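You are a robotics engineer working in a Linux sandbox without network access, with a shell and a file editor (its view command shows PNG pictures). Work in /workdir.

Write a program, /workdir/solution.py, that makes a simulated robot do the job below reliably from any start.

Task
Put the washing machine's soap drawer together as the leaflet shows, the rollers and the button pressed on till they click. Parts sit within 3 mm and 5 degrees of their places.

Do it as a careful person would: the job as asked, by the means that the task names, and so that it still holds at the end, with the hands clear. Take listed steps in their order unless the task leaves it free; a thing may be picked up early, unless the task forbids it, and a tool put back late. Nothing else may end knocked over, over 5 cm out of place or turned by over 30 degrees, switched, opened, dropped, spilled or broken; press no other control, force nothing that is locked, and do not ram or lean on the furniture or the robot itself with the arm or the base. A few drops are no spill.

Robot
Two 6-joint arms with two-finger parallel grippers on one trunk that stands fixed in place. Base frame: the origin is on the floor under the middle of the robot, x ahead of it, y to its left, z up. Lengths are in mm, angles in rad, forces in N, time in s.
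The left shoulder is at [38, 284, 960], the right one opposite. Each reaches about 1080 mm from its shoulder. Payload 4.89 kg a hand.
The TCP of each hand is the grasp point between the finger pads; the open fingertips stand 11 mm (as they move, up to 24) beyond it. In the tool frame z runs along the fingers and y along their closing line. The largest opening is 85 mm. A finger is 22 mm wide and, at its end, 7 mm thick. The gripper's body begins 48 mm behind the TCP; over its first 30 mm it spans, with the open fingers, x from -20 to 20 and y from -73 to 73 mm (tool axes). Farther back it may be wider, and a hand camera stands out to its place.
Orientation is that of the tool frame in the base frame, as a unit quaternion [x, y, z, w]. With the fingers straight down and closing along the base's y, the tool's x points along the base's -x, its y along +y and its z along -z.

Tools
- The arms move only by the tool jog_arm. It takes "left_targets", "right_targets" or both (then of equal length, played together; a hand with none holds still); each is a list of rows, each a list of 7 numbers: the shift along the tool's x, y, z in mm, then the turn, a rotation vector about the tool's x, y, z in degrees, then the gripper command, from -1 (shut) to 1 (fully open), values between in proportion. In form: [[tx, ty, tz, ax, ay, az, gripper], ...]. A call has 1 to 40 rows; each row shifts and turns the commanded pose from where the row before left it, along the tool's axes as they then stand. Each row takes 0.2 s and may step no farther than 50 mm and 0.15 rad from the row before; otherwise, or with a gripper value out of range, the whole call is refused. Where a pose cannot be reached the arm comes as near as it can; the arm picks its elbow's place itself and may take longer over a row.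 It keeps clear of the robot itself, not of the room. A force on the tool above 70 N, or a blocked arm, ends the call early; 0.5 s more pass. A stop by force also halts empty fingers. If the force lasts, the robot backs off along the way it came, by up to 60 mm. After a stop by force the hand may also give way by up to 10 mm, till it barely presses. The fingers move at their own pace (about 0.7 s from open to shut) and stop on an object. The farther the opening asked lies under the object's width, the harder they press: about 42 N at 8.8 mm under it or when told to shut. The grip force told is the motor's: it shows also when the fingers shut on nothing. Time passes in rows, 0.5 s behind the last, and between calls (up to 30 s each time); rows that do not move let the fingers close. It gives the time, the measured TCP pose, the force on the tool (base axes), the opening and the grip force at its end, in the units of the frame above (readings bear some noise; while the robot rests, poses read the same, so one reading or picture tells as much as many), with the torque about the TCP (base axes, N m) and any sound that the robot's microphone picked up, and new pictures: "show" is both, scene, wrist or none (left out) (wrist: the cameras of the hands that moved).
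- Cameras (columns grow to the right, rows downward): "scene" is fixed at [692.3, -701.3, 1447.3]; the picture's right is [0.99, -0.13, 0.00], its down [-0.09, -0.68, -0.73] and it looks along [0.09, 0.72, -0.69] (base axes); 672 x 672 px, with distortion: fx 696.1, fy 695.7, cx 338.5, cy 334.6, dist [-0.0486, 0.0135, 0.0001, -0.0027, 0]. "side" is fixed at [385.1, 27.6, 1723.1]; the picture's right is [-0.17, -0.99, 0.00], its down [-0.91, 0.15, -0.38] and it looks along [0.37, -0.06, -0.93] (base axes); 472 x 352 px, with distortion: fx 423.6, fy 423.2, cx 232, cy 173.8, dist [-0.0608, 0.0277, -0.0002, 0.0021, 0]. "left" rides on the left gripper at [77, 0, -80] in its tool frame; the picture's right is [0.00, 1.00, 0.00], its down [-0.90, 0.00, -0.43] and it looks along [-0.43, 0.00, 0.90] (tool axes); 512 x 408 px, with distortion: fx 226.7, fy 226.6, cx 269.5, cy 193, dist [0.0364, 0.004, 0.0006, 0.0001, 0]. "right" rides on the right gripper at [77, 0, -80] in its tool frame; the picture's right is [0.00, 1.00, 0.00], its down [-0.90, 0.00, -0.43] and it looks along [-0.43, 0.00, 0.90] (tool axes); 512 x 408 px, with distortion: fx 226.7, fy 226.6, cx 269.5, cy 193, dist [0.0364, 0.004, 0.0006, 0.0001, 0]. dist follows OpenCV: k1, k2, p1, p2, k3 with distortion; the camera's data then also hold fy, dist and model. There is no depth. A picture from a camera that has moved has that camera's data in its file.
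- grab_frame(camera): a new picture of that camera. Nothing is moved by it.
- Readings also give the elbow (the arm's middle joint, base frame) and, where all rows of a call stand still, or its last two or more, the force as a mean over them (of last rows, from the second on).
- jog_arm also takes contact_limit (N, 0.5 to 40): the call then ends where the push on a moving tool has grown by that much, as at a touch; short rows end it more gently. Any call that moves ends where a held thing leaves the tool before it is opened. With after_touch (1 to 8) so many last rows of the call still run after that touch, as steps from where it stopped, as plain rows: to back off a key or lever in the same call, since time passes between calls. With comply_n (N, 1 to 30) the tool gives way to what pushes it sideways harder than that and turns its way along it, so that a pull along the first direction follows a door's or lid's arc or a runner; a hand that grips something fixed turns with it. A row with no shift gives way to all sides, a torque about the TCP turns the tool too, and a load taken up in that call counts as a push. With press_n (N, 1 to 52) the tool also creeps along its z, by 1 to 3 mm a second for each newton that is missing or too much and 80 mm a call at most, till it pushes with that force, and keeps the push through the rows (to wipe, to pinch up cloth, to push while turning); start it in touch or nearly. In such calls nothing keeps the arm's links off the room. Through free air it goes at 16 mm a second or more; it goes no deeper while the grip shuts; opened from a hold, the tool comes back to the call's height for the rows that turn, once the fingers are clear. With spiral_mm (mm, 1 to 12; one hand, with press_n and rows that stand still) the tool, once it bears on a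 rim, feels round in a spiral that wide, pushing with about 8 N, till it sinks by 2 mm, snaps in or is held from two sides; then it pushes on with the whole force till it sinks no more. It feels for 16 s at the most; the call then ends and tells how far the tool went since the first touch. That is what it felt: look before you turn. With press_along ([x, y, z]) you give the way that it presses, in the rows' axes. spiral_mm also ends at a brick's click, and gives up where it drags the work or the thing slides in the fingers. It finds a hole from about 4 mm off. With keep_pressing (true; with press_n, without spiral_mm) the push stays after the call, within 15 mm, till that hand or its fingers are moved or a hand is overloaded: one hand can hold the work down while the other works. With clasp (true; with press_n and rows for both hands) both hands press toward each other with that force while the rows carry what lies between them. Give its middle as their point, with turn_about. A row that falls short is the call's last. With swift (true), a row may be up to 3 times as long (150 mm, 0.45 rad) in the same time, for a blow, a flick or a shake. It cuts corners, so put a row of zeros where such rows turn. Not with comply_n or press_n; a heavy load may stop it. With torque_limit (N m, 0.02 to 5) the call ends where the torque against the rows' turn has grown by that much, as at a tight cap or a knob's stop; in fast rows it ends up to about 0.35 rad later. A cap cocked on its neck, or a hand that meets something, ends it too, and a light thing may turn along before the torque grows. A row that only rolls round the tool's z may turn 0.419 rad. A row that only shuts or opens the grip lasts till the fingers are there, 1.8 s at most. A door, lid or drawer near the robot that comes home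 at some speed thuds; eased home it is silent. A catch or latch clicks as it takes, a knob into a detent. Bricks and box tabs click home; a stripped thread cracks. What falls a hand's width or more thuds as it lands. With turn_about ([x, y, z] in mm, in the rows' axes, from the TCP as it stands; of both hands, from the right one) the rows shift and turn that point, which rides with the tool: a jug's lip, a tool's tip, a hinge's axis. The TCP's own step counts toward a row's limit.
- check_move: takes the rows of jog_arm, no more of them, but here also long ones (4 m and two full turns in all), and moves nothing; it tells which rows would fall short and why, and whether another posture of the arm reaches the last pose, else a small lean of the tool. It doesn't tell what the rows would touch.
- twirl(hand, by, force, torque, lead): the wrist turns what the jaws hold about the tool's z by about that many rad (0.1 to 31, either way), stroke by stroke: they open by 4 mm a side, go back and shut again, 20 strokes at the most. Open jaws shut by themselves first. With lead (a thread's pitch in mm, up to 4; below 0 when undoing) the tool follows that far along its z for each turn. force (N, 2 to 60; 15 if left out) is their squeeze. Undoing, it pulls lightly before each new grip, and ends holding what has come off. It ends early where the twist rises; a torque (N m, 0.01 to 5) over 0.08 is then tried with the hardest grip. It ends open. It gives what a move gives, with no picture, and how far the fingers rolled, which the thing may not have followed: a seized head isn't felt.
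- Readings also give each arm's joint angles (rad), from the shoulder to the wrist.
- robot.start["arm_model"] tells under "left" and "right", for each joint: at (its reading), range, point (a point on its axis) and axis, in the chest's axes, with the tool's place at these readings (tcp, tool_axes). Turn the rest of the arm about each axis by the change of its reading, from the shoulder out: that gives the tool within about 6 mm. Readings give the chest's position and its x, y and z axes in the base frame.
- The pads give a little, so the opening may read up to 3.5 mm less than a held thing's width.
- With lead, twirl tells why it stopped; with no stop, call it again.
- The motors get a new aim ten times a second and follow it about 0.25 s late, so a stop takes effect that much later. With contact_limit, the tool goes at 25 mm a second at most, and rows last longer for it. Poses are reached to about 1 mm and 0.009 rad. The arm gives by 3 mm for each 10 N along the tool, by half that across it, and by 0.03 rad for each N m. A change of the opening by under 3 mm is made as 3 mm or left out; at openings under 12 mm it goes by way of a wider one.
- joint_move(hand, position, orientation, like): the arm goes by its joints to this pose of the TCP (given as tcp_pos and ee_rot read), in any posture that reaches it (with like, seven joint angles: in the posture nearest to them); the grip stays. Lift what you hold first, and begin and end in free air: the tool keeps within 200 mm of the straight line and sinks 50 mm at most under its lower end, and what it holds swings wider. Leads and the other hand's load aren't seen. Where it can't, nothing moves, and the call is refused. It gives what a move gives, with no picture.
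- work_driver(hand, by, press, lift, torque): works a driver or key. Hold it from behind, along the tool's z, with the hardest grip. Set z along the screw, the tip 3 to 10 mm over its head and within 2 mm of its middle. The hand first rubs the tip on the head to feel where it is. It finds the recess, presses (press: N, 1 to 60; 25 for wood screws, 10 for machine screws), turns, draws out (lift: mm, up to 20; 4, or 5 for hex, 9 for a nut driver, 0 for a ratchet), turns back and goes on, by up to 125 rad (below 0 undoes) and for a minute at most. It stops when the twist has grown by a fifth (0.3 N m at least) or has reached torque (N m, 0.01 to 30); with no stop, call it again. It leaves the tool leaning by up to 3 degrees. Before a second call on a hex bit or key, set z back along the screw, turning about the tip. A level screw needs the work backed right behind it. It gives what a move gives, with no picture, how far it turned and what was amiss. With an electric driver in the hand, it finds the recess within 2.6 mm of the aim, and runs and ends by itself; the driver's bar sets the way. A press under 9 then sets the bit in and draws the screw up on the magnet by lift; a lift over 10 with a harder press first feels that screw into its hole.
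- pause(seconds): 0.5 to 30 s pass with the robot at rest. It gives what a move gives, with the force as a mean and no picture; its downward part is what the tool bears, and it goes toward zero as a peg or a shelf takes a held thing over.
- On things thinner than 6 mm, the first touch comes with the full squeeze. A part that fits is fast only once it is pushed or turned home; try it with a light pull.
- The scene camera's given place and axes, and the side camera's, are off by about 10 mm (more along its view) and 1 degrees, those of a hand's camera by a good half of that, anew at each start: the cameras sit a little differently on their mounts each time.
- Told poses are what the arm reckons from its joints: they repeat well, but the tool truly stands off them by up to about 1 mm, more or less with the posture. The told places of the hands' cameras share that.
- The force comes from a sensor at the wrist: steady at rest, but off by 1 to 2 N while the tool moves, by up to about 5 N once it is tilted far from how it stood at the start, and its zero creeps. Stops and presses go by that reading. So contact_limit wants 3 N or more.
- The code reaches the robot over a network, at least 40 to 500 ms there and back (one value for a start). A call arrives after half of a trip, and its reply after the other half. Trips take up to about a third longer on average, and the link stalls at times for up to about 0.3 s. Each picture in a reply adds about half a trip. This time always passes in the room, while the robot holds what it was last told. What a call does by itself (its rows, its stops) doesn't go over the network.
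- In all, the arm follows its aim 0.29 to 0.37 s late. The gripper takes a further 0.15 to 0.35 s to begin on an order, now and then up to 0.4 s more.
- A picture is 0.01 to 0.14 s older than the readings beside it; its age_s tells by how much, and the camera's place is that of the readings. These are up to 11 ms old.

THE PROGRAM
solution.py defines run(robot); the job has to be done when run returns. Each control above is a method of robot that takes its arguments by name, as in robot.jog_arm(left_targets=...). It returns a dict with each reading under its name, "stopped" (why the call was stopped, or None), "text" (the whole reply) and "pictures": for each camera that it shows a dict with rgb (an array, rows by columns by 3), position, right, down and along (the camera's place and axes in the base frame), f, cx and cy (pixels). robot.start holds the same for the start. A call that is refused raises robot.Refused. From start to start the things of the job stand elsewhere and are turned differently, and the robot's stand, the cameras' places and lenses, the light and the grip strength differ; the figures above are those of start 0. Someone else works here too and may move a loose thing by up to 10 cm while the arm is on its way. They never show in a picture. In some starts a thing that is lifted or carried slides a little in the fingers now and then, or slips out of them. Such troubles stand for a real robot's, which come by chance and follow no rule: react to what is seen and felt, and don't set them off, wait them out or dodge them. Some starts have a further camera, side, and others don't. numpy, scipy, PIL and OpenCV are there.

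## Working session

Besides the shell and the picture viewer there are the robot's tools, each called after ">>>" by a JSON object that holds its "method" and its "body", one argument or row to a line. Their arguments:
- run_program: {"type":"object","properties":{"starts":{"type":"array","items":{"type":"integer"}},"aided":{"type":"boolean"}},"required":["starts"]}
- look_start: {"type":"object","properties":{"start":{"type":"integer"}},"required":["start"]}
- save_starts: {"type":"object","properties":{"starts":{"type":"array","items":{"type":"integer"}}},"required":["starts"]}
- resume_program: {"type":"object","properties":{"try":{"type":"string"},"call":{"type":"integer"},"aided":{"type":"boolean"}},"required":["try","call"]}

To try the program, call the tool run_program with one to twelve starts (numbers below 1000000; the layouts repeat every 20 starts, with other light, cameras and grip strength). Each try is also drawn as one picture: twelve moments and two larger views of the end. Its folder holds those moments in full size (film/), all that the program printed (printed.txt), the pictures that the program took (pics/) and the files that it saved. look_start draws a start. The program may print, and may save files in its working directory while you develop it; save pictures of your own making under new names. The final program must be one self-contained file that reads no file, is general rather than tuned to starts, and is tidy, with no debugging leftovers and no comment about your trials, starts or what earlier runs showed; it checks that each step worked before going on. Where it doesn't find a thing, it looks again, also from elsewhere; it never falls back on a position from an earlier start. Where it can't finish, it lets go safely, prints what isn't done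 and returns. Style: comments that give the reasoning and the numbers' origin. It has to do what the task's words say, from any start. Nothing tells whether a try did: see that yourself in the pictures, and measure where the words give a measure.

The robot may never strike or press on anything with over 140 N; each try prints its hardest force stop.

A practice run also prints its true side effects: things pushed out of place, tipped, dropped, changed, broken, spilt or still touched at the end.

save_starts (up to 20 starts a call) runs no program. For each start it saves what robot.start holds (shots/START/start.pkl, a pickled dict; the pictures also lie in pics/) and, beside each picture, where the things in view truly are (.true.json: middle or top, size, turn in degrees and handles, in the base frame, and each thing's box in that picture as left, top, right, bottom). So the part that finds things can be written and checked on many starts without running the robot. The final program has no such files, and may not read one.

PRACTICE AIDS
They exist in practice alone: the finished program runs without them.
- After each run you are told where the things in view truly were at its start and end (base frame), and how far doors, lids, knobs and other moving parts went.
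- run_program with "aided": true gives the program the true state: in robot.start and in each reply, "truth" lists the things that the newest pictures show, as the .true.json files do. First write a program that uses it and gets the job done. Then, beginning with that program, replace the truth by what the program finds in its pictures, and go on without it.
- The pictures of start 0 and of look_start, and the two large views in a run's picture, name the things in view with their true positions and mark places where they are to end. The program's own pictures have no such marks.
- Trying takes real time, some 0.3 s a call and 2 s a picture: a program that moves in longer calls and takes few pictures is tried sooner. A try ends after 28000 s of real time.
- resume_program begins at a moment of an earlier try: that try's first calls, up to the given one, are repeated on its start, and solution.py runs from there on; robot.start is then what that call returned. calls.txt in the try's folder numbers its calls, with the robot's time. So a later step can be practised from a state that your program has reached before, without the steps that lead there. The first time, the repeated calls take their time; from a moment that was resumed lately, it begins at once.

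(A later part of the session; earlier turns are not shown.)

```bash
cd /workdir && for s in 203 205; do grep -E "DROP|fallen|truth|picks|=====|TROUBLE|confirm|met |gripped|seat|held" runs/022_start$s/log.txt | awk '/DROP/{p=1} p' | cut -c1-170 > /tmp/l$s; done; sed -n '1,/===== right roller/p' /tmp/l203 | head -60; echo; sed -n '/DROP comb/,/===== flap/p' /tmp/l205 | head -60; echo;  sed -n '/DROP right roller/,/===== button/p' /tmp/l205 | head -48
```

```text
[87] DROP left roller <783.76 -46.75 828.30 yaw -55.95 rv [-0.26 -0.05]> 2 4
[87] TROUBLE left roller dropped on purpose
[91] fallen left roller 0.96 0.99 1.00 358 [ 733.12 -154.8   751.39] 177.74 [ 0.   -0.04 -1.  ]
[95] fallen left roller 0.88 0.95 1.00 399 [ 733.05 -154.61  751.53] 178.94 [ 0.01 -0.02 -1.  ]
[95]    truth (((733.00 -155.00 751.00) 180) ((723.00 -302.00 751.00) 0))
[95] picks 207
[95] ===== left roller right 3.55 <18.49 0.00 -11.99 yaw 0.00 rv [  0. -45.]> <678.13 -159.99 753.06 yaw -79.16 rv [88.39 16.93]>
[96] confirm 0.79 0.99 117 <734.0 -153.7 757.9 yaw 126.8 lean [-0.8 -0.6]>
[97] confirm 0.50 0.70 110 <740.1 -149.3 755.9 yaw 126.2 lean [-7.7  4.4]>
[97] TROUBLE left roller it is not where it was
[101] fallen left roller 0.95 0.99 1.00 399 [ 732.81 -154.51  751.94] 178.40 [ 0.01 -0.03 -1.  ]
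[105] fallen left roller 0.85 0.91 0.99 398 [ 732.74 -154.36  752.91] 178.51 [ 0.   -0.03 -1.  ]
[105]    truth (((733.00 -155.00 751.00) 180) ((723.00 -302.00 751.00) 0))
[105] picks 231
[105] ===== left roller right 3.30 <18.49 0.00 -11.99 yaw 0.00 rv [  0. -45.]> <678.13 -159.99 753.06 yaw -79.16 rv [88.39 16.93]>
[106] confirm 0.85 0.99 117 <734.3 -154.0 757.9 yaw 99.9 lean [-1.5 -0.3]>
[107] confirm 0.55 0.76 109 <741.4 -151.5 755.5 yaw 96.6 lean [-4.4  8.5]>
[107] TROUBLE left roller it is not where it was
[111] fallen left roller 0.93 0.98 1.00 399 [ 732.95 -154.71  751.12] 178.24 [-0.   -0.03 -1.  ]
[115] fallen left roller 0.91 0.98 1.00 398 [ 732.99 -154.57  751.78] 178.09 [ 0.01 -0.03 -1.  ]
[115]    truth (((733.00 -155.00 751.00) 180) ((723.00 -302.00 751.00) 0))
[115] picks 216
[115] ===== left roller right 3.42 <18.49 0.00 -11.99 yaw 0.00 rv [  0. -45.]> <678.13 -159.99 753.06 yaw -79.16 rv [88.39 16.93]>
[116] confirm 0.78 0.97 117 <734.5 -154.0 757.5 yaw 100.1 lean [-1.9 -0.3]>
[117] confirm 0.50 0.77 107 <741.1 -151.2 755.6 yaw 99.1 lean [-4.8  7.2]>
[117] TROUBLE left roller it is not where it was
[121] fallen left roller 0.96 1.00 1.00 398 [ 732.99 -154.66  751.44] 178.53 [ 0.01 -0.03 -1.  ]
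[125] fallen left roller 0.88 0.95 1.00 398 [ 732.93 -154.59  751.83] 178.05 [ 0.   -0.03 -1.  ]
[125]    truth (((733.00 -155.00 751.00) 180) ((723.00 -302.00 751.00) 0))
[125] picks 217
[125] ===== left roller right 3.34 <18.49 0.00 -11.99 yaw 0.00 rv [  0. -45.]> <678.13 -159.99 753.06 yaw -79.16 rv [88.39 16.93]>
[126] confirm 0.71 0.90 117 <733.1 -154.1 758.7 yaw 100.0 lean [-1.9 -0.3]>
[127] confirm 0.64 0.85 115 <734.1 -153.4 758.7 yaw 99.6 lean [-1.9 -0.3]>
[127] gripped 17.70 [-0.38  0.98 -0.05] [-0.14  0.42  0.59  0.27  0.02 -0.05]
[128] held 0.71 [ 0.16 -0.02  0.23  0.01  0.02 -0.01] 17.70
[128] seat 0.80 0
[129] held 0.77 [-0.39  0.01 -0.48 -0.   -0.04  0.  ] 17.70
[133] fallen left roller 0.83 0.86 0.99 356 [ 676.86 -168.05  753.46] 90.73 [ 0.16 -0.99 -0.01]
[137] fallen left roller 0.78 0.85 1.00 295 [ 676.68 -168.25  753.24] 88.69 [ 0.16 -0.99  0.02]
[137]    truth (((677.00 -168.00 753.00) 90) ((723.00 -302.00 751.00) 0))
[137] picks 1693
[137] ===== left roller right 4.43 <-18.5 0.0 25.0 yaw 0.0 lean [  0. -45.]> <662.90 327.10 744.16 yaw 90.00 rv [0. 0.]>
[138] confirm 0.82 0.96 70 <675.54 -161.20 752.28 yaw 99.19 rv [87.55 14.17]>
[139] confirm 0.76 0.89 70 <675.80 -161.20 751.77 yaw 99.35 rv [87.51 14.41]>
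[139] gripped 17.70 [-0.98  1.67 -0.22] [ 0.44 -0.5   0.13  0.2  -0.1  -0.07]
[140] held 0.87 [ 0.18  0.02  0.18  0.    0.08 -0.  ] 17.70
[140] seat 0.50 0
[141] held 0.80 [ 0.1   0.1   0.1   0.02  0.07 -0.02] 17.70
[145] ===== left roller left 2.25 <-0.0 0.0 28.4 yaw 0.0 lean [ 0. -0.]> None
[146] confirm 0.89 0.89 88 <661.41 325.90 744.26 yaw -1.02 rv [-0. -0.]>
[147] confirm 0.82 0.82 90 <661.35 325.70 744.10 yaw -0.30 rv [ 0. -0.]>
[147] gripped 17.70 [-0.79 -0.27 -0.18] [ 0.61  0.16 -0.02 -0.12  0.35  0.02]
[148] held 0.79 [-0.26 -0.05 -0.23  0.01 -0.04  0.  ] 17.70
[148] seat 1.37 0
[149] held 0.70 [ 0.01 -0.15  0.17 -0.01 -0.04 -0.  ] 17.70
[150] held 0.67 [ 0.02  0.01  0.18 -0.   -0.05 -0.  ] 17.70
[155] ===== right roller right 3.96 <-2.8 0.0 29.7 yaw 0.0 lean [ 0. -8.]> None

[84] DROP comb <746.04 -131.72 828.49 yaw -6.71 rv [0.15 0.13]> 3 5
[84] TROUBLE comb dropped on purpose
[88] fallen comb 0.83 0.94 1.00 525 [ 699.14 -191.52  747.34] 96.03 [-0.89  0.43 -0.11]
[92] fallen comb 0.72 0.88 0.98 530 [ 699.2  -191.11  746.45] 95.99 [-0.89  0.44 -0.1 ]
[92]    truth (((698.00 -191.00 747.00) 96))
[92] picks 64
[92] ===== comb right 3.89 <21.60 -12.47 28.00 yaw -120.00 rv [-45.   -77.94]> <787.05 110.61 746.44 yaw 92.86 rv [-89.89  -4.49]>
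[93] confirm 0.88 0.95 148 <724.36 -202.21 749.47 yaw -15.65 rv [-41.84 -86.4 ]>
[94] confirm 0.88 0.97 148 <724.28 -202.19 750.13 yaw -15.50 rv [-41.61 -86.51]>
[94] gripped 55.60 [ 1.19 -0.8  -0.44] [ 0.28 -0.45  0.29  0.17 -0.18  0.1 ]
[95] held 0.95 [ 0.09  0.28  0.05  0.13 -0.27 -0.09] 55.60
[95] seat 0.05 0
[96] held 0.95 [ 0.36  0.11  0.16  0.14 -0.3  -0.06] 55.60
[100] fallen comb 0.89 0.92 1.00 602 [785.15 138.59 745.53] 91.59 [-0.04  1.   -0.03]
[104] fallen comb 0.87 0.90 0.99 618 [785.29 138.54 745.57] 90.05 [-0.04  1.   -0.  ]
[104]    truth (((785.00 138.00 746.00) 90))
[104] picks 111
[104] ===== comb left 8.73 <24.9 0.0 60.0 yaw 0.0 lean [ 0. 60.]> <685.26 224.03 744.44 yaw 92.86 rv [0. 0.]>
[105] confirm 0.98 0.99 145 <786.34 109.88 745.67 yaw 92.95 rv [-89.97  -3.69]>
[106] confirm 0.86 0.99 145 <786.56 109.36 746.03 yaw 93.17 rv [-89.96  -4.05]>
[106] gripped 20.80 [0.56 0.71 0.39] [ 0.54  0.26  0.17  0.05  0.04 -0.16]
[106] stopped stopped in row 3 (left hand): the held thing left the tool; the commanded pose is now the measured one <784.1 170.8 855.6 yaw -87.5 lean [-30.   -0.7]> 11.6
[106] TROUBLE comb the left hand did not get there: stopped in row 3 (left hand): the held thing left the tool; the commanded pose is now the measured one
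[110] fallen comb 0.86 0.89 0.99 674 [784.85 139.62 746.54] 92.65 [-0.01  1.   -0.05]
[114] fallen comb 0.83 0.86 0.99 615 [785.   139.62 746.26] 90.88 [-0.01  1.   -0.02]
[114]    truth (((785.00 139.00 746.00) 90))
[114] picks 143
[114] ===== comb left 6.54 <-21.4 0.0 39.4 yaw 0.0 lean [  0. -45.]> <852.15 210.35 744.44 yaw 2.86 rv [0. 0.]>
[115] confirm 0.92 0.95 126 <785.57 112.39 746.77 yaw 91.76 rv [-90.88  -0.89]>
[116] confirm 0.93 0.99 126 <785.48 112.11 746.05 yaw 91.66 rv [-90.88  -0.73]>
[116] gripped 48.00 [0.29 0.84 0.26] [ 0.29  0.13  0.71  0.11  0.13 -0.28]
[117] held 0.92 [-0.01 -0.13  0.06  0.08 -0.01 -0.05] 48.00
[117] seat 0.52 0
[118] held 0.82 [-0.04 -0.07  0.53  0.02 -0.11  0.02] 48.00
[122] ===== comb left 2.08 <-0.0 0.0 70.3 yaw 0.0 lean [ 0. -0.]> None
[123] confirm 0.80 0.85 115 <852.95 210.62 743.58 yaw 1.55 rv [0.   0.01]>
[124] confirm 0.90 0.98 145 <852.58 210.85 744.27 yaw 1.61 rv [0.   0.02]>
[124] gripped 22.00 [0.15 0.62 0.39] [ 0.12 -0.4   0.65 -0.   -0.15 -0.09]
[125] held 0.96 [-0.3   0.32 -0.08 -0.01 -0.07 -0.04] 22.00
[125] seat 0.89 0
[126] held 0.90 [ 0.  0.  0. -0. -0. -0.] 22.00
[127] held 0.90 [ 0.23  0.12  0.11 -0.05 -0.06  0.04] 22.00
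[129] ===== flap right 1.12 <-0.0 0.0 68.3 yaw 0.0 lean [ 0. -0.]> None

[160] DROP right roller <833.20 -205.46 829.60 yaw -88.70 rv [0.01 0.08]> 8 10
[160] TROUBLE right roller dropped on purpose
[164] fallen right roller 0.35 0.44 0.87 205 [ 866.12 -131.3   752.21] 54.94 [-0.52 -0.63  0.57]
[164]    truth (((873.00 -3.00 770.00) 0) ((649.00 -238.00 753.00) 90))
[168] fallen right roller 0.43 0.54 0.67 191 [ 862.43 -136.19  754.56] 106.98 [-0.94  0.17 -0.29]
[168]    truth (((873.00 -3.00 770.00) 0) ((649.00 -238.00 753.00) 90))
[172] fallen right roller 0.79 0.82 0.93 405 [ 650.17 -237.99  753.32] 89.25 [ 0.34 -0.94  0.01]
[176] fallen right roller 0.78 0.81 0.97 355 [ 649.97 -237.52  753.13] 92.58 [ 0.34 -0.94 -0.04]
[176]    truth (((873.00 -3.00 770.00) 0) ((649.00 -238.00 753.00) 90))
[176] picks 1193
[176] ===== right roller right 4.74 <-19.5 0.0 26.0 yaw 0.0 lean [  0. -45.]> <733.00 129.56 744.44 yaw 2.86 rv [0. 0.]>
[177] confirm 0.87 0.93 70 <647.26 -230.90 752.67 yaw 109.25 rv [87.4  30.52]>
[178] confirm 0.77 0.86 70 <647.24 -230.95 753.02 yaw 109.89 rv [87.05 31.49]>
[178] gripped 18.00 [ 0.27 -1.4  -0.6 ] [-0.53  0.18  0.04  0.13 -0.07 -0.29]
[179] held 0.93 [ 0.2   0.05  0.04  0.01 -0.12 -0.01] 18.00
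[179] seat 0.47 0
[179] stopped stopped in row 13 (right hand): the held thing left the tool; the commanded pose is now the measured one <683.7 -87.7 867.1 yaw -24.3 lean [2.7 5.5]> 4.80 (
[179] TROUBLE right roller the right hand did not get there: stopped in row 13 (right hand): the held thing left the tool; the commanded pose is now the measured one
[183] fallen right roller 0.60 0.77 1.00 391 [ 700.59 -140.7   753.74] 89.04 [ 0.39 -0.92  0.02]
[187] fallen right roller 0.67 0.86 1.00 275 [ 700.9  -140.68  752.66] 91.66 [ 0.38 -0.92 -0.03]
[187]    truth (((873.00 -3.00 770.00) 0) ((700.00 -141.00 753.00) 90))
[187] picks 0
[187] picks 4
[187] ===== right roller left 43.31 <-24.17 0.00 -6.00 yaw 0.00 rv [ 0. 90.]> <674.66 133.69 753.34 yaw -87.14 rv [89.89  4.49]>
[188] confirm 0.41 0.77 113 <697.56 -133.54 751.68 yaw 113.74 rv [83.9  36.89]>
[189] confirm 0.47 0.88 106 <697.77 -135.86 750.60 yaw 113.86 rv [83.82 37.08]>
[189] stopped stopped in row 2 (left hand): the held thing left the tool; the commanded pose is now the measured one <694.4 -128.2 784.4 yaw -66.3 lean [1.1 0.1]> 8.00 ()
[189] TROUBLE right roller the left hand did not get there: stopped in row 2 (left hand): the held thing left the tool; the commanded pose is now the measured one
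[193] fallen right roller 0.64 0.82 1.00 283 [ 700.9  -140.17  752.81] 93.46 [ 0.44 -0.9  -0.06]
[197] fallen right roller 0.66 0.84 1.00 285 [ 701.14 -140.46  752.84] 90.65 [ 0.45 -0.89 -0.01]
[197]    truth (((873.00 -4.00 770.00) 0) ((700.00 -141.00 753.00) 90))
[197] picks 0
[197] picks 0
[197] TROUBLE right roller it can't be reached
[201] fallen right roller 0.67 0.83 0.98 279 [ 701.13 -140.24  752.49] 91.71 [ 0.43 -0.9  -0.03]
[205] fallen right roller 0.64 0.85 1.00 285 [ 701.07 -140.32  752.96] 90.90 [ 0.45 -0.89 -0.02]
[205]    truth (((873.00 -4.00 770.00) 0) ((700.00 -141.00 753.00) 90))
[205] picks 0
[205] picks 0
[205] TROUBLE right roller it can't be reached
[209] fallen right roller 0.67 0.85 1.00 343 [ 701.04 -140.05  752.73] 91.99 [ 0.44 -0.9  -0.03]
[213] fallen right roller 0.62 0.84 0.99 288 [ 701.03 -140.65  753.25] 89.91 [ 0.45 -0.89  0.  ]
[213]    truth (((873.00 -4.00 770.00) 0) ((700.00 -141.00 753.00) 90))
[213] picks 0
[213] picks 0
[213] TROUBLE right roller it can't be reached
[217] fallen right roller 0.64 0.82 0.99 301 [ 700.96 -140.38  752.44] 91.59 [ 0.43 -0.9  -0.03]
[221] fallen right roller 0.66 0.86 1.00 288 [ 701.13 -140.33  752.88] 90.94 [ 0.44 -0.9  -0.02]
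```

```bash
cd /workdir && ls && wc -l src/*.py src_020/*.py && cat mk.sh && cat src/a_geom.py
```

```text
ORC.pkl
P12.pkl
ba.py
body.py
chk.py
dbg.py
dev.py
dims.py
dr.py
dr2.py
ed.py
exp1.py
exp2.py
exp3.py
exp4.py
exp5.py
exp6.py
exp7.py
exp8.py
exp9.py
held.pkl
lay.py
lg.sh
lib0.py
mk.sh
mont.py
ortho.py
p2.sh
pics
rim.py
runs
shots
solution.py
src
src_016
src_018
src_020
src_v1
start0
sv.py
t1.py
t10.py
t11.py
t12.py
t13.py
t14.py
t15.py
t16.py
t17.py
t18.py
t19.py
t2.py
t20.py
t21.py
t22.py
t23.py
t24.py
t3.py
t4.py
t5.py
t6.py
t7.py
t8.py
t9.py
tr.py
tt.py
v
   184 src/a_geom.py
   146 src/b_parts.py
   179 src/c_vision.py
   198 src/d_search.py
   190 src/e_hand.py
   306 src/f_bench.py
   257 src/g_plan.py
   418 src/h_job.py
   180 src_020/a_geom.py
   142 src_020/b_parts.py
   152 src_020/c_vision.py
   178 src_020/d_search.py
   190 src_020/e_hand.py
   247 src_020/f_bench.py
   187 src_020/g_plan.py
   417 src_020/h_job.py
  3571 total
#!/bin/bash
cat /workdir/src/*.py "$@" > /workdir/solution.py
import collections
import itertools
import math

import cv2
import numpy as np
from scipy.optimize import least_squares
from scipy.spatial import ConvexHull
from scipy.spatial.transform import Rotation

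# ---------------------------------------------------------------------------
# Poses are 4 x 4 matrices; lengths are in mm and angles in degrees.
# ---------------------------------------------------------------------------

UP = np.array([0.0, 0.0, 1.0])


def shift(x=0.0, y=0.0, z=0.0):
    pose = np.eye(4)
    pose[:3, 3] = x, y, z
    return pose


def turn(x=0.0, y=0.0, z=0.0):
    """A turn by the rotation vector (x, y, z)."""
    pose = np.eye(4)
    pose[:3, :3] = Rotation.from_rotvec([x, y, z], degrees=True).as_matrix()
    return pose


def inv(pose):
    return np.linalg.inv(pose)


def apply(pose, points):
    return np.asarray(points, float) @ pose[:3, :3].T + pose[:3, 3]


def rotvec(matrix):
    return Rotation.from_matrix(matrix[:3, :3]).as_rotvec(degrees=True)


def yaw_of(pose):
    return math.degrees(math.atan2(pose[1, 0] - pose[0, 1], pose[0, 0] + pose[1, 1]))


def tilt_of(pose):
    return math.degrees(math.acos(np.clip(pose[2, 2], -1, 1)))


def nudged(pose, step, pivot):
    """The pose turned by step[3:] about the pivot and shifted by step[:3], in outer axes."""
    return shift(*(pivot + step[:3])) @ turn(*step[3:]) @ shift(*-pivot) @ pose


def step_between(start, end, point):
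    """The step for nudged() that takes start to end; the pivot is this point of the body."""
    return np.r_[apply(end, point) - apply(start, point), rotvec(end @ inv(start))]


def unit(vectors):
    vectors = np.asarray(vectors, float)
    return vectors / np.maximum(np.linalg.norm(vectors, axis=-1, keepdims=True), 1e-9)


# ---------------------------------------------------------------------------
# Shapes: unions of convex solids, with points sampled along their edges
# ---------------------------------------------------------------------------

def box(xs, ys, zs):
    return np.array(list(itertools.product(xs, ys, zs)), float)


def ring(radius, z, x=0.0, y=0.0, count=32):
    angles = np.arange(count) * 2 * np.pi / count
    return np.c_[x + radius * np.cos(angles), y + radius * np.sin(angles), np.full(count, z)]


def lathe(*profile, x=0.0, y=0.0, count=32):
    """An upright round solid through these (radius, height) pairs."""
    return np.vstack([ring(radius, z, x, y, count) for radius, z in profile])


def rounded(xs, ys, zs, radius):
    """A box with rounded edges."""
    angles = np.radians(np.arange(-78.75, 90, 22.5))
    ball = apply(turn(z=11.25), lathe(*zip(np.cos(angles), np.sin(angles)), count=16))
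    core = box(*[(low + radius, high - radius) for low, high in (xs, ys, zs)])
    return (core[:, None] + ball * radius / ball.max(0)).reshape(-1, 3)


def rectangle(xs, ys, z):
    return np.array([[xs[0], ys[0], z], [xs[1], ys[0], z], [xs[1], ys[1], z], [xs[0], ys[1], z]], float)


def mirrored(*solids, axis=1):
    """The solids together with their mirror images."""
    return list(solids) + [solid * np.where(np.arange(3) == axis, -1, 1) for solid in solids]


def along(start, end, spacing):
    count = max(1, round(np.linalg.norm(end - start) / spacing))
    return start + (np.arange(count)[:, None] + 0.5) / count * (end - start)


class Shape:
    """Convex solids, each given by its corners, and flat marks (holes, labels) as closed outlines."""

    def __init__(self, solids, marks=(), spacing=2.5, sharp_foot=True):
        hulls = [ConvexHull(corners) for corners in solids]
        self.planes = [np.unique(hull.equations.round(5), axis=0) for hull in hulls]
        self.corners = np.vstack(solids)
        self.middle = (self.corners.min(0) + self.corners.max(0)) / 2
        self.radius = np.linalg.norm(self.corners - self.middle, axis=1).max()
        edges, skin = [], []
        for hull in hulls:
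            for facet, neighbours in enumerate(hull.neighbors):
                corners, normal = hull.points[hull.simplices[facet]], hull.equations[facet, :3]
                skin += self._cover(corners, normal, 2 * spacing)
                for opposite, other in enumerate(neighbours):
                    other_normal = hull.equations[other, :3]
                    if other > facet and normal @ other_normal < 0.9999:
                        start, end = np.delete(corners, opposite, 0)
                        edges += [(point, unit(end - start), normal, other_normal)
                                  for point in along(start, end, spacing)]
        # Where solids join there is no edge to see: a real one has air on three sides.
        edges = np.array(edges)
        point, first, second = edges[:, 0], edges[:, 2], edges[:, 3]
        out, across = unit(first + second), unit(first - second)
        for side in (out, out + 0.3 * across, out - 0.3 * across, across + 0.05 * out, -across + 0.05 * out):
            edges[self.depth(point + 0.3 * side) > -0.001] = np.nan
        edges = list(edges[np.isfinite(edges).all((1, 2)) & (sharp_foot | (edges[:, 0, 2] > 0.1))])
        for outline, normal in marks:
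            for start, end in zip(outline, np.roll(outline, -1, 0)):
                edges += [(point, unit(end - start), normal, normal) for point in along(start, end, spacing)]
        self.points, self.tangents, self.first, self.second = np.array(edges, float).transpose(1, 0, 2)
        bend = (self.first * self.second).sum(1)
        self.is_mark = bend > 0.9999
        self.is_smooth = (bend > 0.85) & ~self.is_mark  # facets of a round face show only in outline
        skin = np.array(skin)
        skin = skin[self.depth(skin[:, 0] + 0.3 * skin[:, 1]) < 0]
        self.skin, self.skin_normals = skin[:, 0], skin[:, 1]

    @staticmethod
    def _cover(corners, normal, spacing):
        """Points spread evenly over a triangle (by a low-discrepancy sequence), with its normal."""
        sides = corners[1:] - corners[0]
        count = max(1, round(np.linalg.norm(np.cross(*sides)) / 2 / spacing ** 2))
        shares = (0.33 + np.arange(count)[:, None] * [0.7549, 0.5698]) % 1
        shares = np.where(shares.sum(1, keepdims=True) > 1, 1 - shares, shares)
        return [(corners[0] + share @ sides, normal) for share in shares]

    def depth(self, points):
        """How deep each point lies in the shape; below zero, about how far off it is."""
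        return np.max([-(points @ planes[:, :3].T + planes[:, 3]).max(1) for planes in self.planes], 0)

    def hides(self, eye, points, grow=-0.15):
        """Which lines of sight pass through the shape, made fatter by grow."""
        hidden = np.zeros(len(points), bool)
        for planes in self.planes:
            at_eye = planes[:, :3] @ eye + planes[:, 3] - grow
            slope = (points - eye) @ planes[:, :3].T
            crossing = -at_eye / np.where(np.abs(slope) < 1e-9, 1e-9, slope)
            enters = np.where(slope <= -1e-9, crossing, 0).max(1)
            leaves = np.where(slope > -1e-9, crossing, 1).min(1)
            hidden |= np.maximum(enters, 0) < np.minimum(leaves, 1)
        return hidden

    def edges_seen(self, eye):
        """Indices of the edge points that show from this place in the shape's own frame."""
        sight = unit(eye - self.points)
        first, second = (sight * self.first).sum(1), (sight * self.second).sum(1)
        facing = np.where(self.is_smooth, first * second < 0, np.maximum(first, second) > 0.03)
        chosen = np.flatnonzero(facing & (np.abs((sight * self.tangents).sum(1)) < 0.97))
        return chosen[~self.hides(eye, self.points[chosen])]

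    def skin_seen(self, eye):
        chosen = np.flatnonzero((unit(eye - self.skin) * self.skin_normals).sum(1) > 0.2)
        return self.skin[chosen[~self.hides(eye, self.skin[chosen])]]


def lowest(shape, pose):
    return apply(pose, shape.corners)[:, 2].min()
```

```bash
cd /workdir && cat src/b_parts.py
```

```text
# ---------------------------------------------------------------------------
# The kit. Sizes were measured in close pictures from the hand cameras. Each frame has its
# origin in the middle of the foot; once assembled, all have x from the drawer's front to its
# rear, y to the left and z up.
# ---------------------------------------------------------------------------

TABLE = 740.0                               # rough height of the bench; each hand measures it anew
FLOOR = 4.0                                 # thickness of the shell's floor and of the trays
POCKETS = {"blue": -50.0, "pink": 36.0}     # x of the pockets with the coloured labels
PINS = ((93.0, 92.0), (93.0, -92.0))        # the rollers' pins
POST = (90.0, 0.0)                          # the button's pin

SHELL = Shape(
    [box((-112, -108), (-82, 82), (0, 50)), box((-108, 112), (-78, 78), (0, FLOOR)),
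     box((109, 112), (-78, 78), (0, 40)), lathe((8, 0), (8, 36), x=POST[0]),
     lathe((4, 36), (4, 44.5), x=POST[0], count=16)]
    + mirrored(box((-108, 112), (75, 78), (0, 40)), box((-108, 112), (22.8, 25.8), (0, 34)),
               box((82, 104), (78, 102), (17, 22)), lathe((4, 22), (4, 33.3), x=93, y=92, count=16))
    + [box((x + side * 28.8, x + side * 31.8), (-23, 23), (0, 26)) for x in POCKETS.values() for side in (-1, 1)],
    marks=[(rectangle((x - 22, x + 22), (-17, 17), FLOOR + 0.3), UP) for x in POCKETS.values()],
    spacing=4.0, sharp_foot=False)
INSERT = Shape([box((-28, 28), (-22, 22), (0, 3)), lathe((4, 0), (4, 33), (3, 34), count=16)]
               + mirrored(box((-28, 28), (19, 22), (0, 44))) + mirrored(box((25, 28), (-22, 22), (0, 44)), axis=0))
BORE = [(ring(4.2, 0, count=48), -UP)]  # closely sampled, as it alone tells a round part's foot from its top
TUBE = Shape([lathe((8, 0), (8, 58), (6, 60))], BORE, spacing=2.0)
COVER = Shape([box((-28, 28), (-22, 22), (7, 13))] + mirrored(box((-24.5, 24.5), (16.5, 18.5), (0, 7)))
              + mirrored(box((22.5, 24.5), (-18.5, 18.5), (0, 7)), axis=0),
              marks=[(ring(radius, z, x, count=count), side * UP) for z, side in ((13, 1), (7, -1))
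                     for radius, x, count in ((9, 0, 24), (4.5, 17.5, 12), (4.5, -17.5, 12))])
PLATE = Shape([box((-2, 2), (-24, 24), (0, 36)), box((-2, 2), (-11, 11), (0, 56))], spacing=2.0)
HOLDER = Shape(mirrored(box((3, 6), (-15, 15), (0, 14)), axis=0))  # a plate stands in one on its tray
ROLLER = Shape([lathe((8.9, 0), (8.9, 13), (7, 15))], BORE, spacing=2.0)
BUTTON = Shape([lathe((11, 0), (11, 14), (9, 16))], BORE, spacing=2.0)
PANEL = Shape([rounded((-10.5, 1.5), (-96, 96), (0, 68), 3), box((1, 7), (-86, 86), (50, 53))]
              + mirrored(box((1, 11), (86, 90), (0, 53)), box((7, 11), (78.7, 86), (0, 53))), spacing=4.0)


def tray(x, y):
    """A tray with these half sizes; its rim is 3 mm thick and 12 mm high."""
    return Shape([box((-x, x), (-y, y), (0, FLOOR))] + mirrored(box((-x, x), (y - 3, y), (0, 12)))
                 + mirrored(box((x - 3, x), (-y, y), (0, 12)), axis=0), spacing=20.0)


X, Y = np.eye(3)[:2]
ROUND = 24  # the fold of round things


class Thing:
    """Something on the bench.

    fold: it looks the same after any of so many equal turns about its z.
    pinches: where it can be held, as (point, closing direction, width).
    """
    shape, fold, pinches = None, 1, ()

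    def __init__(self, name, colour):
        self.name, self.colour = name, colour
        self.turns = [turn(z=360 * k / self.fold) for k in range(self.fold)]
        self.pose = None
        self.astray = False  # whether it may lie in any way, not having been set down properly


class Shell(Thing):
    shape, pinches = SHELL, [((-110, 0, 50), X, 4), ((110.5, 50, 40), X, 3)]


class Part(Thing):
    """A part that goes straight down onto its seat, a pose in its host's frame.

    Heights above the seat: at 'entry' its foot is level with the first thing it has to pass, below
    'guided' it is past every rim that it could stand on, and from 'spare' down it may be let go.
    probe, firm: the pushes (N) with which it is tried above 'guided', and driven in below. The
    fingers' friction passes on no more than the latter.
    presses: where the shut fingertips can press on it, as (point, closing direction).
    rocks: from up to this tilt it falls back on its foot.
    """
    entry = guided = spare = rocks = 0
    probe, firm, presses, clicks = 9, 16, (), False

    def __init__(self, name, colour, host, seat):
        super().__init__(name, colour)
        self.host, self.seat = host, seat
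        self.fitted = self.clicked = self.done = False

    @property
    def home(self):
        return self.host.pose @ self.seat

    def is_like(self, other):
        return (self.shape, self.colour) == (other.shape, other.colour)

    def is_in_line(self, pose):
        """Whether in this pose it has entered its seat and needs no more than a push from above."""
        steps = (step_between(self.home @ like, pose, self.shape.middle) for like in self.turns)
        step = min(steps, key=lambda step: abs(step[5]))
        return np.linalg.norm(step[:2]) < 3 and np.linalg.norm(step[3:5]) < 8 and abs(step[5]) < 8 and step[2] < self.guided + 2


class Insert(Part):
    shape, fold, entry, guided, spare, probe, firm, rocks = INSERT, 2, 30, 20.5, 10, 20, 27, 30
    pinches = [((0, 0, 38), Y, 44), ((0, 0, 38), X, 56)]
    presses = [((0, 3.5, 34), Y), ((3.5, 0, 34), X)]  # one fingertip on the pin in its middle


class Tube(Part):
    shape, fold, entry, guided, spare = TUBE, ROUND, 38, 24, 15
    pinches, presses = [((0, 0, 54), Y, 16)], [((0, 0, 60), Y)]


class Cover(Part):
    shape, fold, entry, guided, spare, rocks = COVER, 2, 29, 5.5, 5, 75
    pinches = [((0, 0, 10), Y, 44), ((0, 0, 10), X, 56)]
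    presses = [((21, 0, 13), X), ((21, 0, 13), Y)]  # beside the tube


class Plate(Part):
    """Held across its tab, it faces the hand's camera and can't cock in its slot."""
    shape, fold, entry, guided, spare = PLATE, 2, 36, 14, 10
    pinches, presses = [((0, 0, 52), Y, 22)], [((0, 0, 56), Y)]


class Roller(Part):
    shape, fold, entry, guided, rocks, clicks = ROLLER, ROUND, 12, 8, 30, True
    pinches, presses = [((0, 0, 10), Y, 18)], [((0, 0, 15), Y)]


class Button(Part):
    shape, fold, entry, guided, rocks, clicks = BUTTON, ROUND, 9, 5.5, 30, True
    pinches, presses = [((0, 0, 10), Y, 22)], [((0, 0, 16), Y)]


class Panel(Part):
    shape, entry, guided, spare = PANEL, 50, 45, 10
    pinches, presses = [((-4.5, 0, 62), X, 12)], [((-4.5, 0, 68), Y), ((-4.5, 0, 68), X)]


def leaflet_order(shell):
    """The parts in the order of the leaflet's steps."""
    inserts = [Insert(colour + " insert", colour, shell, shift(POCKETS[colour], 0, FLOOR)) for colour in ("pink", "blue")]
    return (inserts
            + [Tube("tube in the " + insert.name, "white", insert, shift(z=6)) for insert in inserts]
            + [Cover(insert.colour + " cover", insert.colour, insert, shift(z=38)) for insert in inserts]
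            + [Plate("comb", "grey", shell, shift(-18, -50.4, FLOOR)), Plate("flap", "blue", shell, shift(32, 50.4, FLOOR))]
            + [Roller(side + " roller", "black", shell, shift(*pin, 22)) for side, pin in zip(("left", "right"), PINS)]
            + [Button("button", "orange", shell, shift(*POST, 36)), Panel("panel", "white", shell, shift(x=-114.3))])
```

```bash
cd /workdir && cat src/c_vision.py
```

```text
# ---------------------------------------------------------------------------
# Seeing
# ---------------------------------------------------------------------------

def tip_of(width):
    """How far the fingertips stand beyond the TCP: they swing on 57 mm links, 11 (open) to 24."""
    return 24 - 57 + math.sqrt(57 ** 2 - (width / 2 - 6.3) ** 2)


def hand_solids(width):
    """The gripper at this opening, in the tool frame: tapered pads, knuckles and body."""
    inner, tip = width / 2, tip_of(width)
    pad = np.vstack([box((-11, 11), (inner, inner + 7), (tip,)), box((-11, 11), (inner, inner + 15), (tip - 38,))])
    knuckle = np.vstack([box((-14, 14), (inner, inner + 22), (tip - 38,)),
                         box((-20, 20), (0.3 * inner + 4, 0.6 * inner + 48), (-62,))])
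    return mirrored(pad, knuckle) + [box((-20, 20), (-0.3 * inner - 61, 0.3 * inner + 61), (-140, -55))]


# The camera and the wrist, in the tool frame.
ARM = Shape([box((50, 100), (-26, 26), (-112, -60)), lathe((45, -110), (60, -130), (60, -220), count=12)], spacing=5.0)
HAND_SHAPES = {}


def hand_shape(width):
    width = round(width)
    if width not in HAND_SHAPES:
        HAND_SHAPES[width] = Shape(hand_solids(width), spacing=3.0)
    return HAND_SHAPES[width]


class View:
    """A picture from a hand's camera. The hand's mount corrects the camera's told place."""

    def __init__(self, picture, hand, tool, width):
        self.rgb = picture["rgb"].astype(np.float32)
        self.focal = np.array([picture["f"], picture.get("fy", picture["f"])])
        self.centre = np.array([picture["cx"], picture["cy"]])
        self.dist = picture.get("dist", np.zeros(5))
        self.told = shift(*picture["position"])
        axes = np.c_[picture["right"], picture["down"], picture["along"]]
        self.told[:3, :3] = Rotation.from_matrix(axes).as_matrix()
        self.hand, self.tool, self.width = hand, tool, width
        self.in_the_way = [(hand_shape(width), tool, 1.5)]  # (shape, pose, margin): the gripper and its load
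        self.range = np.full(self.rgb.shape[:2], 3000, np.float32)
        self.explained = np.zeros(self.rgb.shape[:2], np.float32)

    @property
    def camera(self):
        return self.told @ self.hand.mount

    def project(self, points):
        local = apply(inv(self.camera), points)
        x, y = np.moveaxis(local[..., :2] / np.maximum(local[..., 2:], 1.0), -1, 0)
        k1, k2, p1, p2 = self.dist[:4]
        r2 = np.minimum(x * x + y * y, 9.0)
        scale = 1 + k1 * r2 + k2 * r2 * r2
        return np.stack([x * scale + 2 * p1 * x * y + p2 * (r2 + 2 * x * x),
                         y * scale + 2 * p2 * x * y + p1 * (r2 + 2 * y * y)], -1) * self.focal + self.centre

    def sample(self, pixels, image=None):
        pixels = np.clip(pixels, -9, 9999).astype(np.float32)
        return cv2.remap(self.rgb if image is None else image, pixels[..., 0], pixels[..., 1],
                         cv2.INTER_LINEAR, borderMode=cv2.BORDER_REPLICATE)

    def shows(self, points, others=()):
        """Which points lie in the picture, behind neither the gripper nor one of the (shape, pose)."""
        pixels = self.project(points)
        seen = ((pixels > 4) & (pixels < np.array(self.rgb.shape[1::-1]) - 5)).all(1)
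        eye = self.camera[:3, 3]
        for shape, pose, grow in self.in_the_way + [(*other, -0.15) for other in others]:
            into = inv(pose)
            seen[seen] = ~shape.hides(apply(into, eye), apply(into, points[seen]), grow)
        return seen

    def explain(self, solids):
        """Casts the picture's rays at these (shape, pose), to note what they hide and where their edges show."""
        pixels = np.indices(self.range.shape[::-1], np.float32).T
        lens = np.c_[np.diag(np.r_[self.focal, 1])[:, :2], np.r_[self.centre, 1]]
        rays = cv2.undistortPoints(pixels.reshape(-1, 1, 2), lens, np.array(self.dist))[:, 0]
        rays = unit(np.c_[rays, np.ones(len(rays))]) @ self.camera[:3, :3].T
        ranges, normals = np.full(len(rays), 3000.0), np.zeros_like(rays)
        for shape, pose in solids:
            eye, local = apply(inv(pose), self.camera[:3, 3]), rays @ pose[:3, :3]
            near = np.flatnonzero(np.linalg.norm(np.cross(local, shape.middle - eye), axis=1) < shape.radius)
            for planes in shape.planes:
                slope = local[near] @ planes[:, :3].T + 1e-9
                crossing = -(planes[:, :3] @ eye + planes[:, 3]) / slope
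                enters = np.where(slope < 0, crossing, 0)
                hit = enters.max(1) < np.minimum(np.where(slope > 0, crossing, np.inf).min(1), ranges[near])
                ranges[near[hit]] = enters[hit].max(1)
                normals[near[hit]] = planes[enters[hit].argmax(1), :3] @ pose[:3, :3].T
        self.range = ranges.reshape(self.range.shape).astype(np.float32)
        bends = cv2.morphologyEx(normals.reshape(self.rgb.shape), cv2.MORPH_GRADIENT, np.ones((3, 3))).max(2) > 0.6
        steps = np.abs(cv2.Laplacian(self.range, -1)) > 4
        self.explained = cv2.dilate((bends | steps).astype(np.float32), cv2.getStructuringElement(cv2.MORPH_CROSS, (3, 3)))


def measure_edges(shape, pose, view, reach, others=()):
    """Looks across each visible edge point, reach pixels either way, for the step in colour.

    Returns the points, the directions across them in the picture, how far off each step lies
    and its height.
    """
    eye = apply(inv(pose), view.camera[:3, 3])
    chosen = shape.edges_seen(eye)
    chosen = chosen[view.shows(apply(pose, shape.points[chosen]), others)]
    chosen = chosen[~view.explained[tuple(view.project(apply(pose, shape.points[chosen])).round().astype(int).T[::-1])].astype(bool)]
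    if not len(chosen):
        return np.zeros((0, 3)), np.zeros((0, 2)), np.zeros(0), np.zeros(0)
    local, tangents = shape.points[chosen], shape.tangents[chosen]
    points = apply(pose, local)
    pixels = view.project(points)
    lengthwise = unit(view.project(apply(pose, local + 0.1 * tangents)) - pixels)
    across = lengthwise[:, ::-1] * [1, -1]

    # The light comes from above, so an upward face is brighter than the wall or gap beside it.
    # That tells apart the two sides of a thin wall, which lie only a few pixels from each other.
    first, second, up = shape.first[chosen], shape.second[chosen], pose[2, :3]
    swap = (second @ up > first @ up)[:, None]
    upper, lower = np.where(swap, second, first), np.where(swap, first, second)
    inward = upper * (upper * lower).sum(1, keepdims=True) - lower
    bright_side = np.sign(((view.project(apply(pose, local + 0.1 * inward)) - pixels) * across).sum(1))
    over_wall = (unit(eye - local) * lower).sum(1) > 0.1
    over_self = shape.hides(eye, local + 60 * unit(local - eye) - 0.6 * unit(inward))
    bright_side *= (upper @ up > 0.9) & ~shape.is_mark[chosen] & ~shape.is_smooth[chosen] & (over_wall | over_self)

    offsets = np.arange(-reach - 1.5, reach + 1.6, 0.5)
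    line = pixels[:, None] + offsets[:, None] * across[:, None]
    profile = sum(view.sample(line + k * lengthwise[:, None]) for k in (-1, 0, 1)) / 3
    slope = (profile[:, 4:] - profile[:, :-4] + 2 * (profile[:, 3:-1] - profile[:, 1:-3])) / 4
    offsets = offsets[2:-2]
    height = np.linalg.norm(slope, axis=2)
    height[slope.sum(2) * bright_side[:, None] < 0] = 0
    before, middle, after = height[:, :-2], height[:, 1:-1], height[:, 2:]
    merit = np.where((middle >= before) & (middle > after), np.sqrt(middle), 0) / (1 + (offsets[1:-1] / reach) ** 2)
    rows, best = np.arange(len(merit)), merit.argmax(1)
    before, middle, after = before[rows, best], middle[rows, best], after[rows, best]
    fraction = 0.5 * (after - before) / np.maximum(2 * middle - before - after, 1e-6)
    return points, across, offsets[1:-1][best] + 0.5 * np.clip(fraction, -1, 1), middle * (merit[rows, best] > 0)


class Fit:
    """A pose fitted to edges.

    sigma gives how far the pose may stray from the guess: in mm along, then in degrees about,
    the given axes. quality is the share of the visible edge points that were found in place.
    """

    def __init__(self, shape, guess, views, sigma, reaches=(5, 3, 2), others=(), axes=np.eye(3)):
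        spin = np.kron(np.eye(2), axes)
        stiffness = spin @ np.diag(1 / np.square(sigma)) @ spin.T
        self.pose, self.quality, self.count = guess, 0.0, 0
        for reach in np.repeat(reaches, 2):
            pivot = apply(self.pose, shape.middle)
            slopes, misses, heights = [], [], []
            for view in views:
                points, across, miss, height = measure_edges(shape, self.pose, view, reach, others)
                moves = np.stack([view.project(points + 0.1 * axis) - view.project(points) for axis in np.eye(3)], 1)
                per_mm = (moves * across[:, None]).sum(2) / 0.1
                slopes.append(np.c_[per_mm, np.radians(np.cross(points - pivot, per_mm))])
                misses.append(miss)
                heights.append(height)
            slopes, misses, heights = np.vstack(slopes), np.concatenate(misses), np.concatenate(heights)
            if len(misses) < 10:
                self.quality, self.count = 0.0, 0
                return
            strayed = step_between(guess, self.pose, shape.middle)
            step = np.zeros(6)
            for _ in range(4):
                # Neighbouring points err alike, so each counts as if it were a pixel off.
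                left = misses - slopes @ step
                weights = np.clip((heights - 2) / 12, 0, 1) / (1 + (left / (0.25 * reach)) ** 2)
                step = np.linalg.solve(slopes.T @ (slopes * weights[:, None]) + stiffness,
                                       slopes.T @ (weights * misses) - stiffness @ strayed)
            self.pose = nudged(self.pose, step, pivot)
            self.count = len(misses)
            self.quality = float(np.mean((np.abs(misses - slopes @ step) < 0.9) & (heights > 5)))
```

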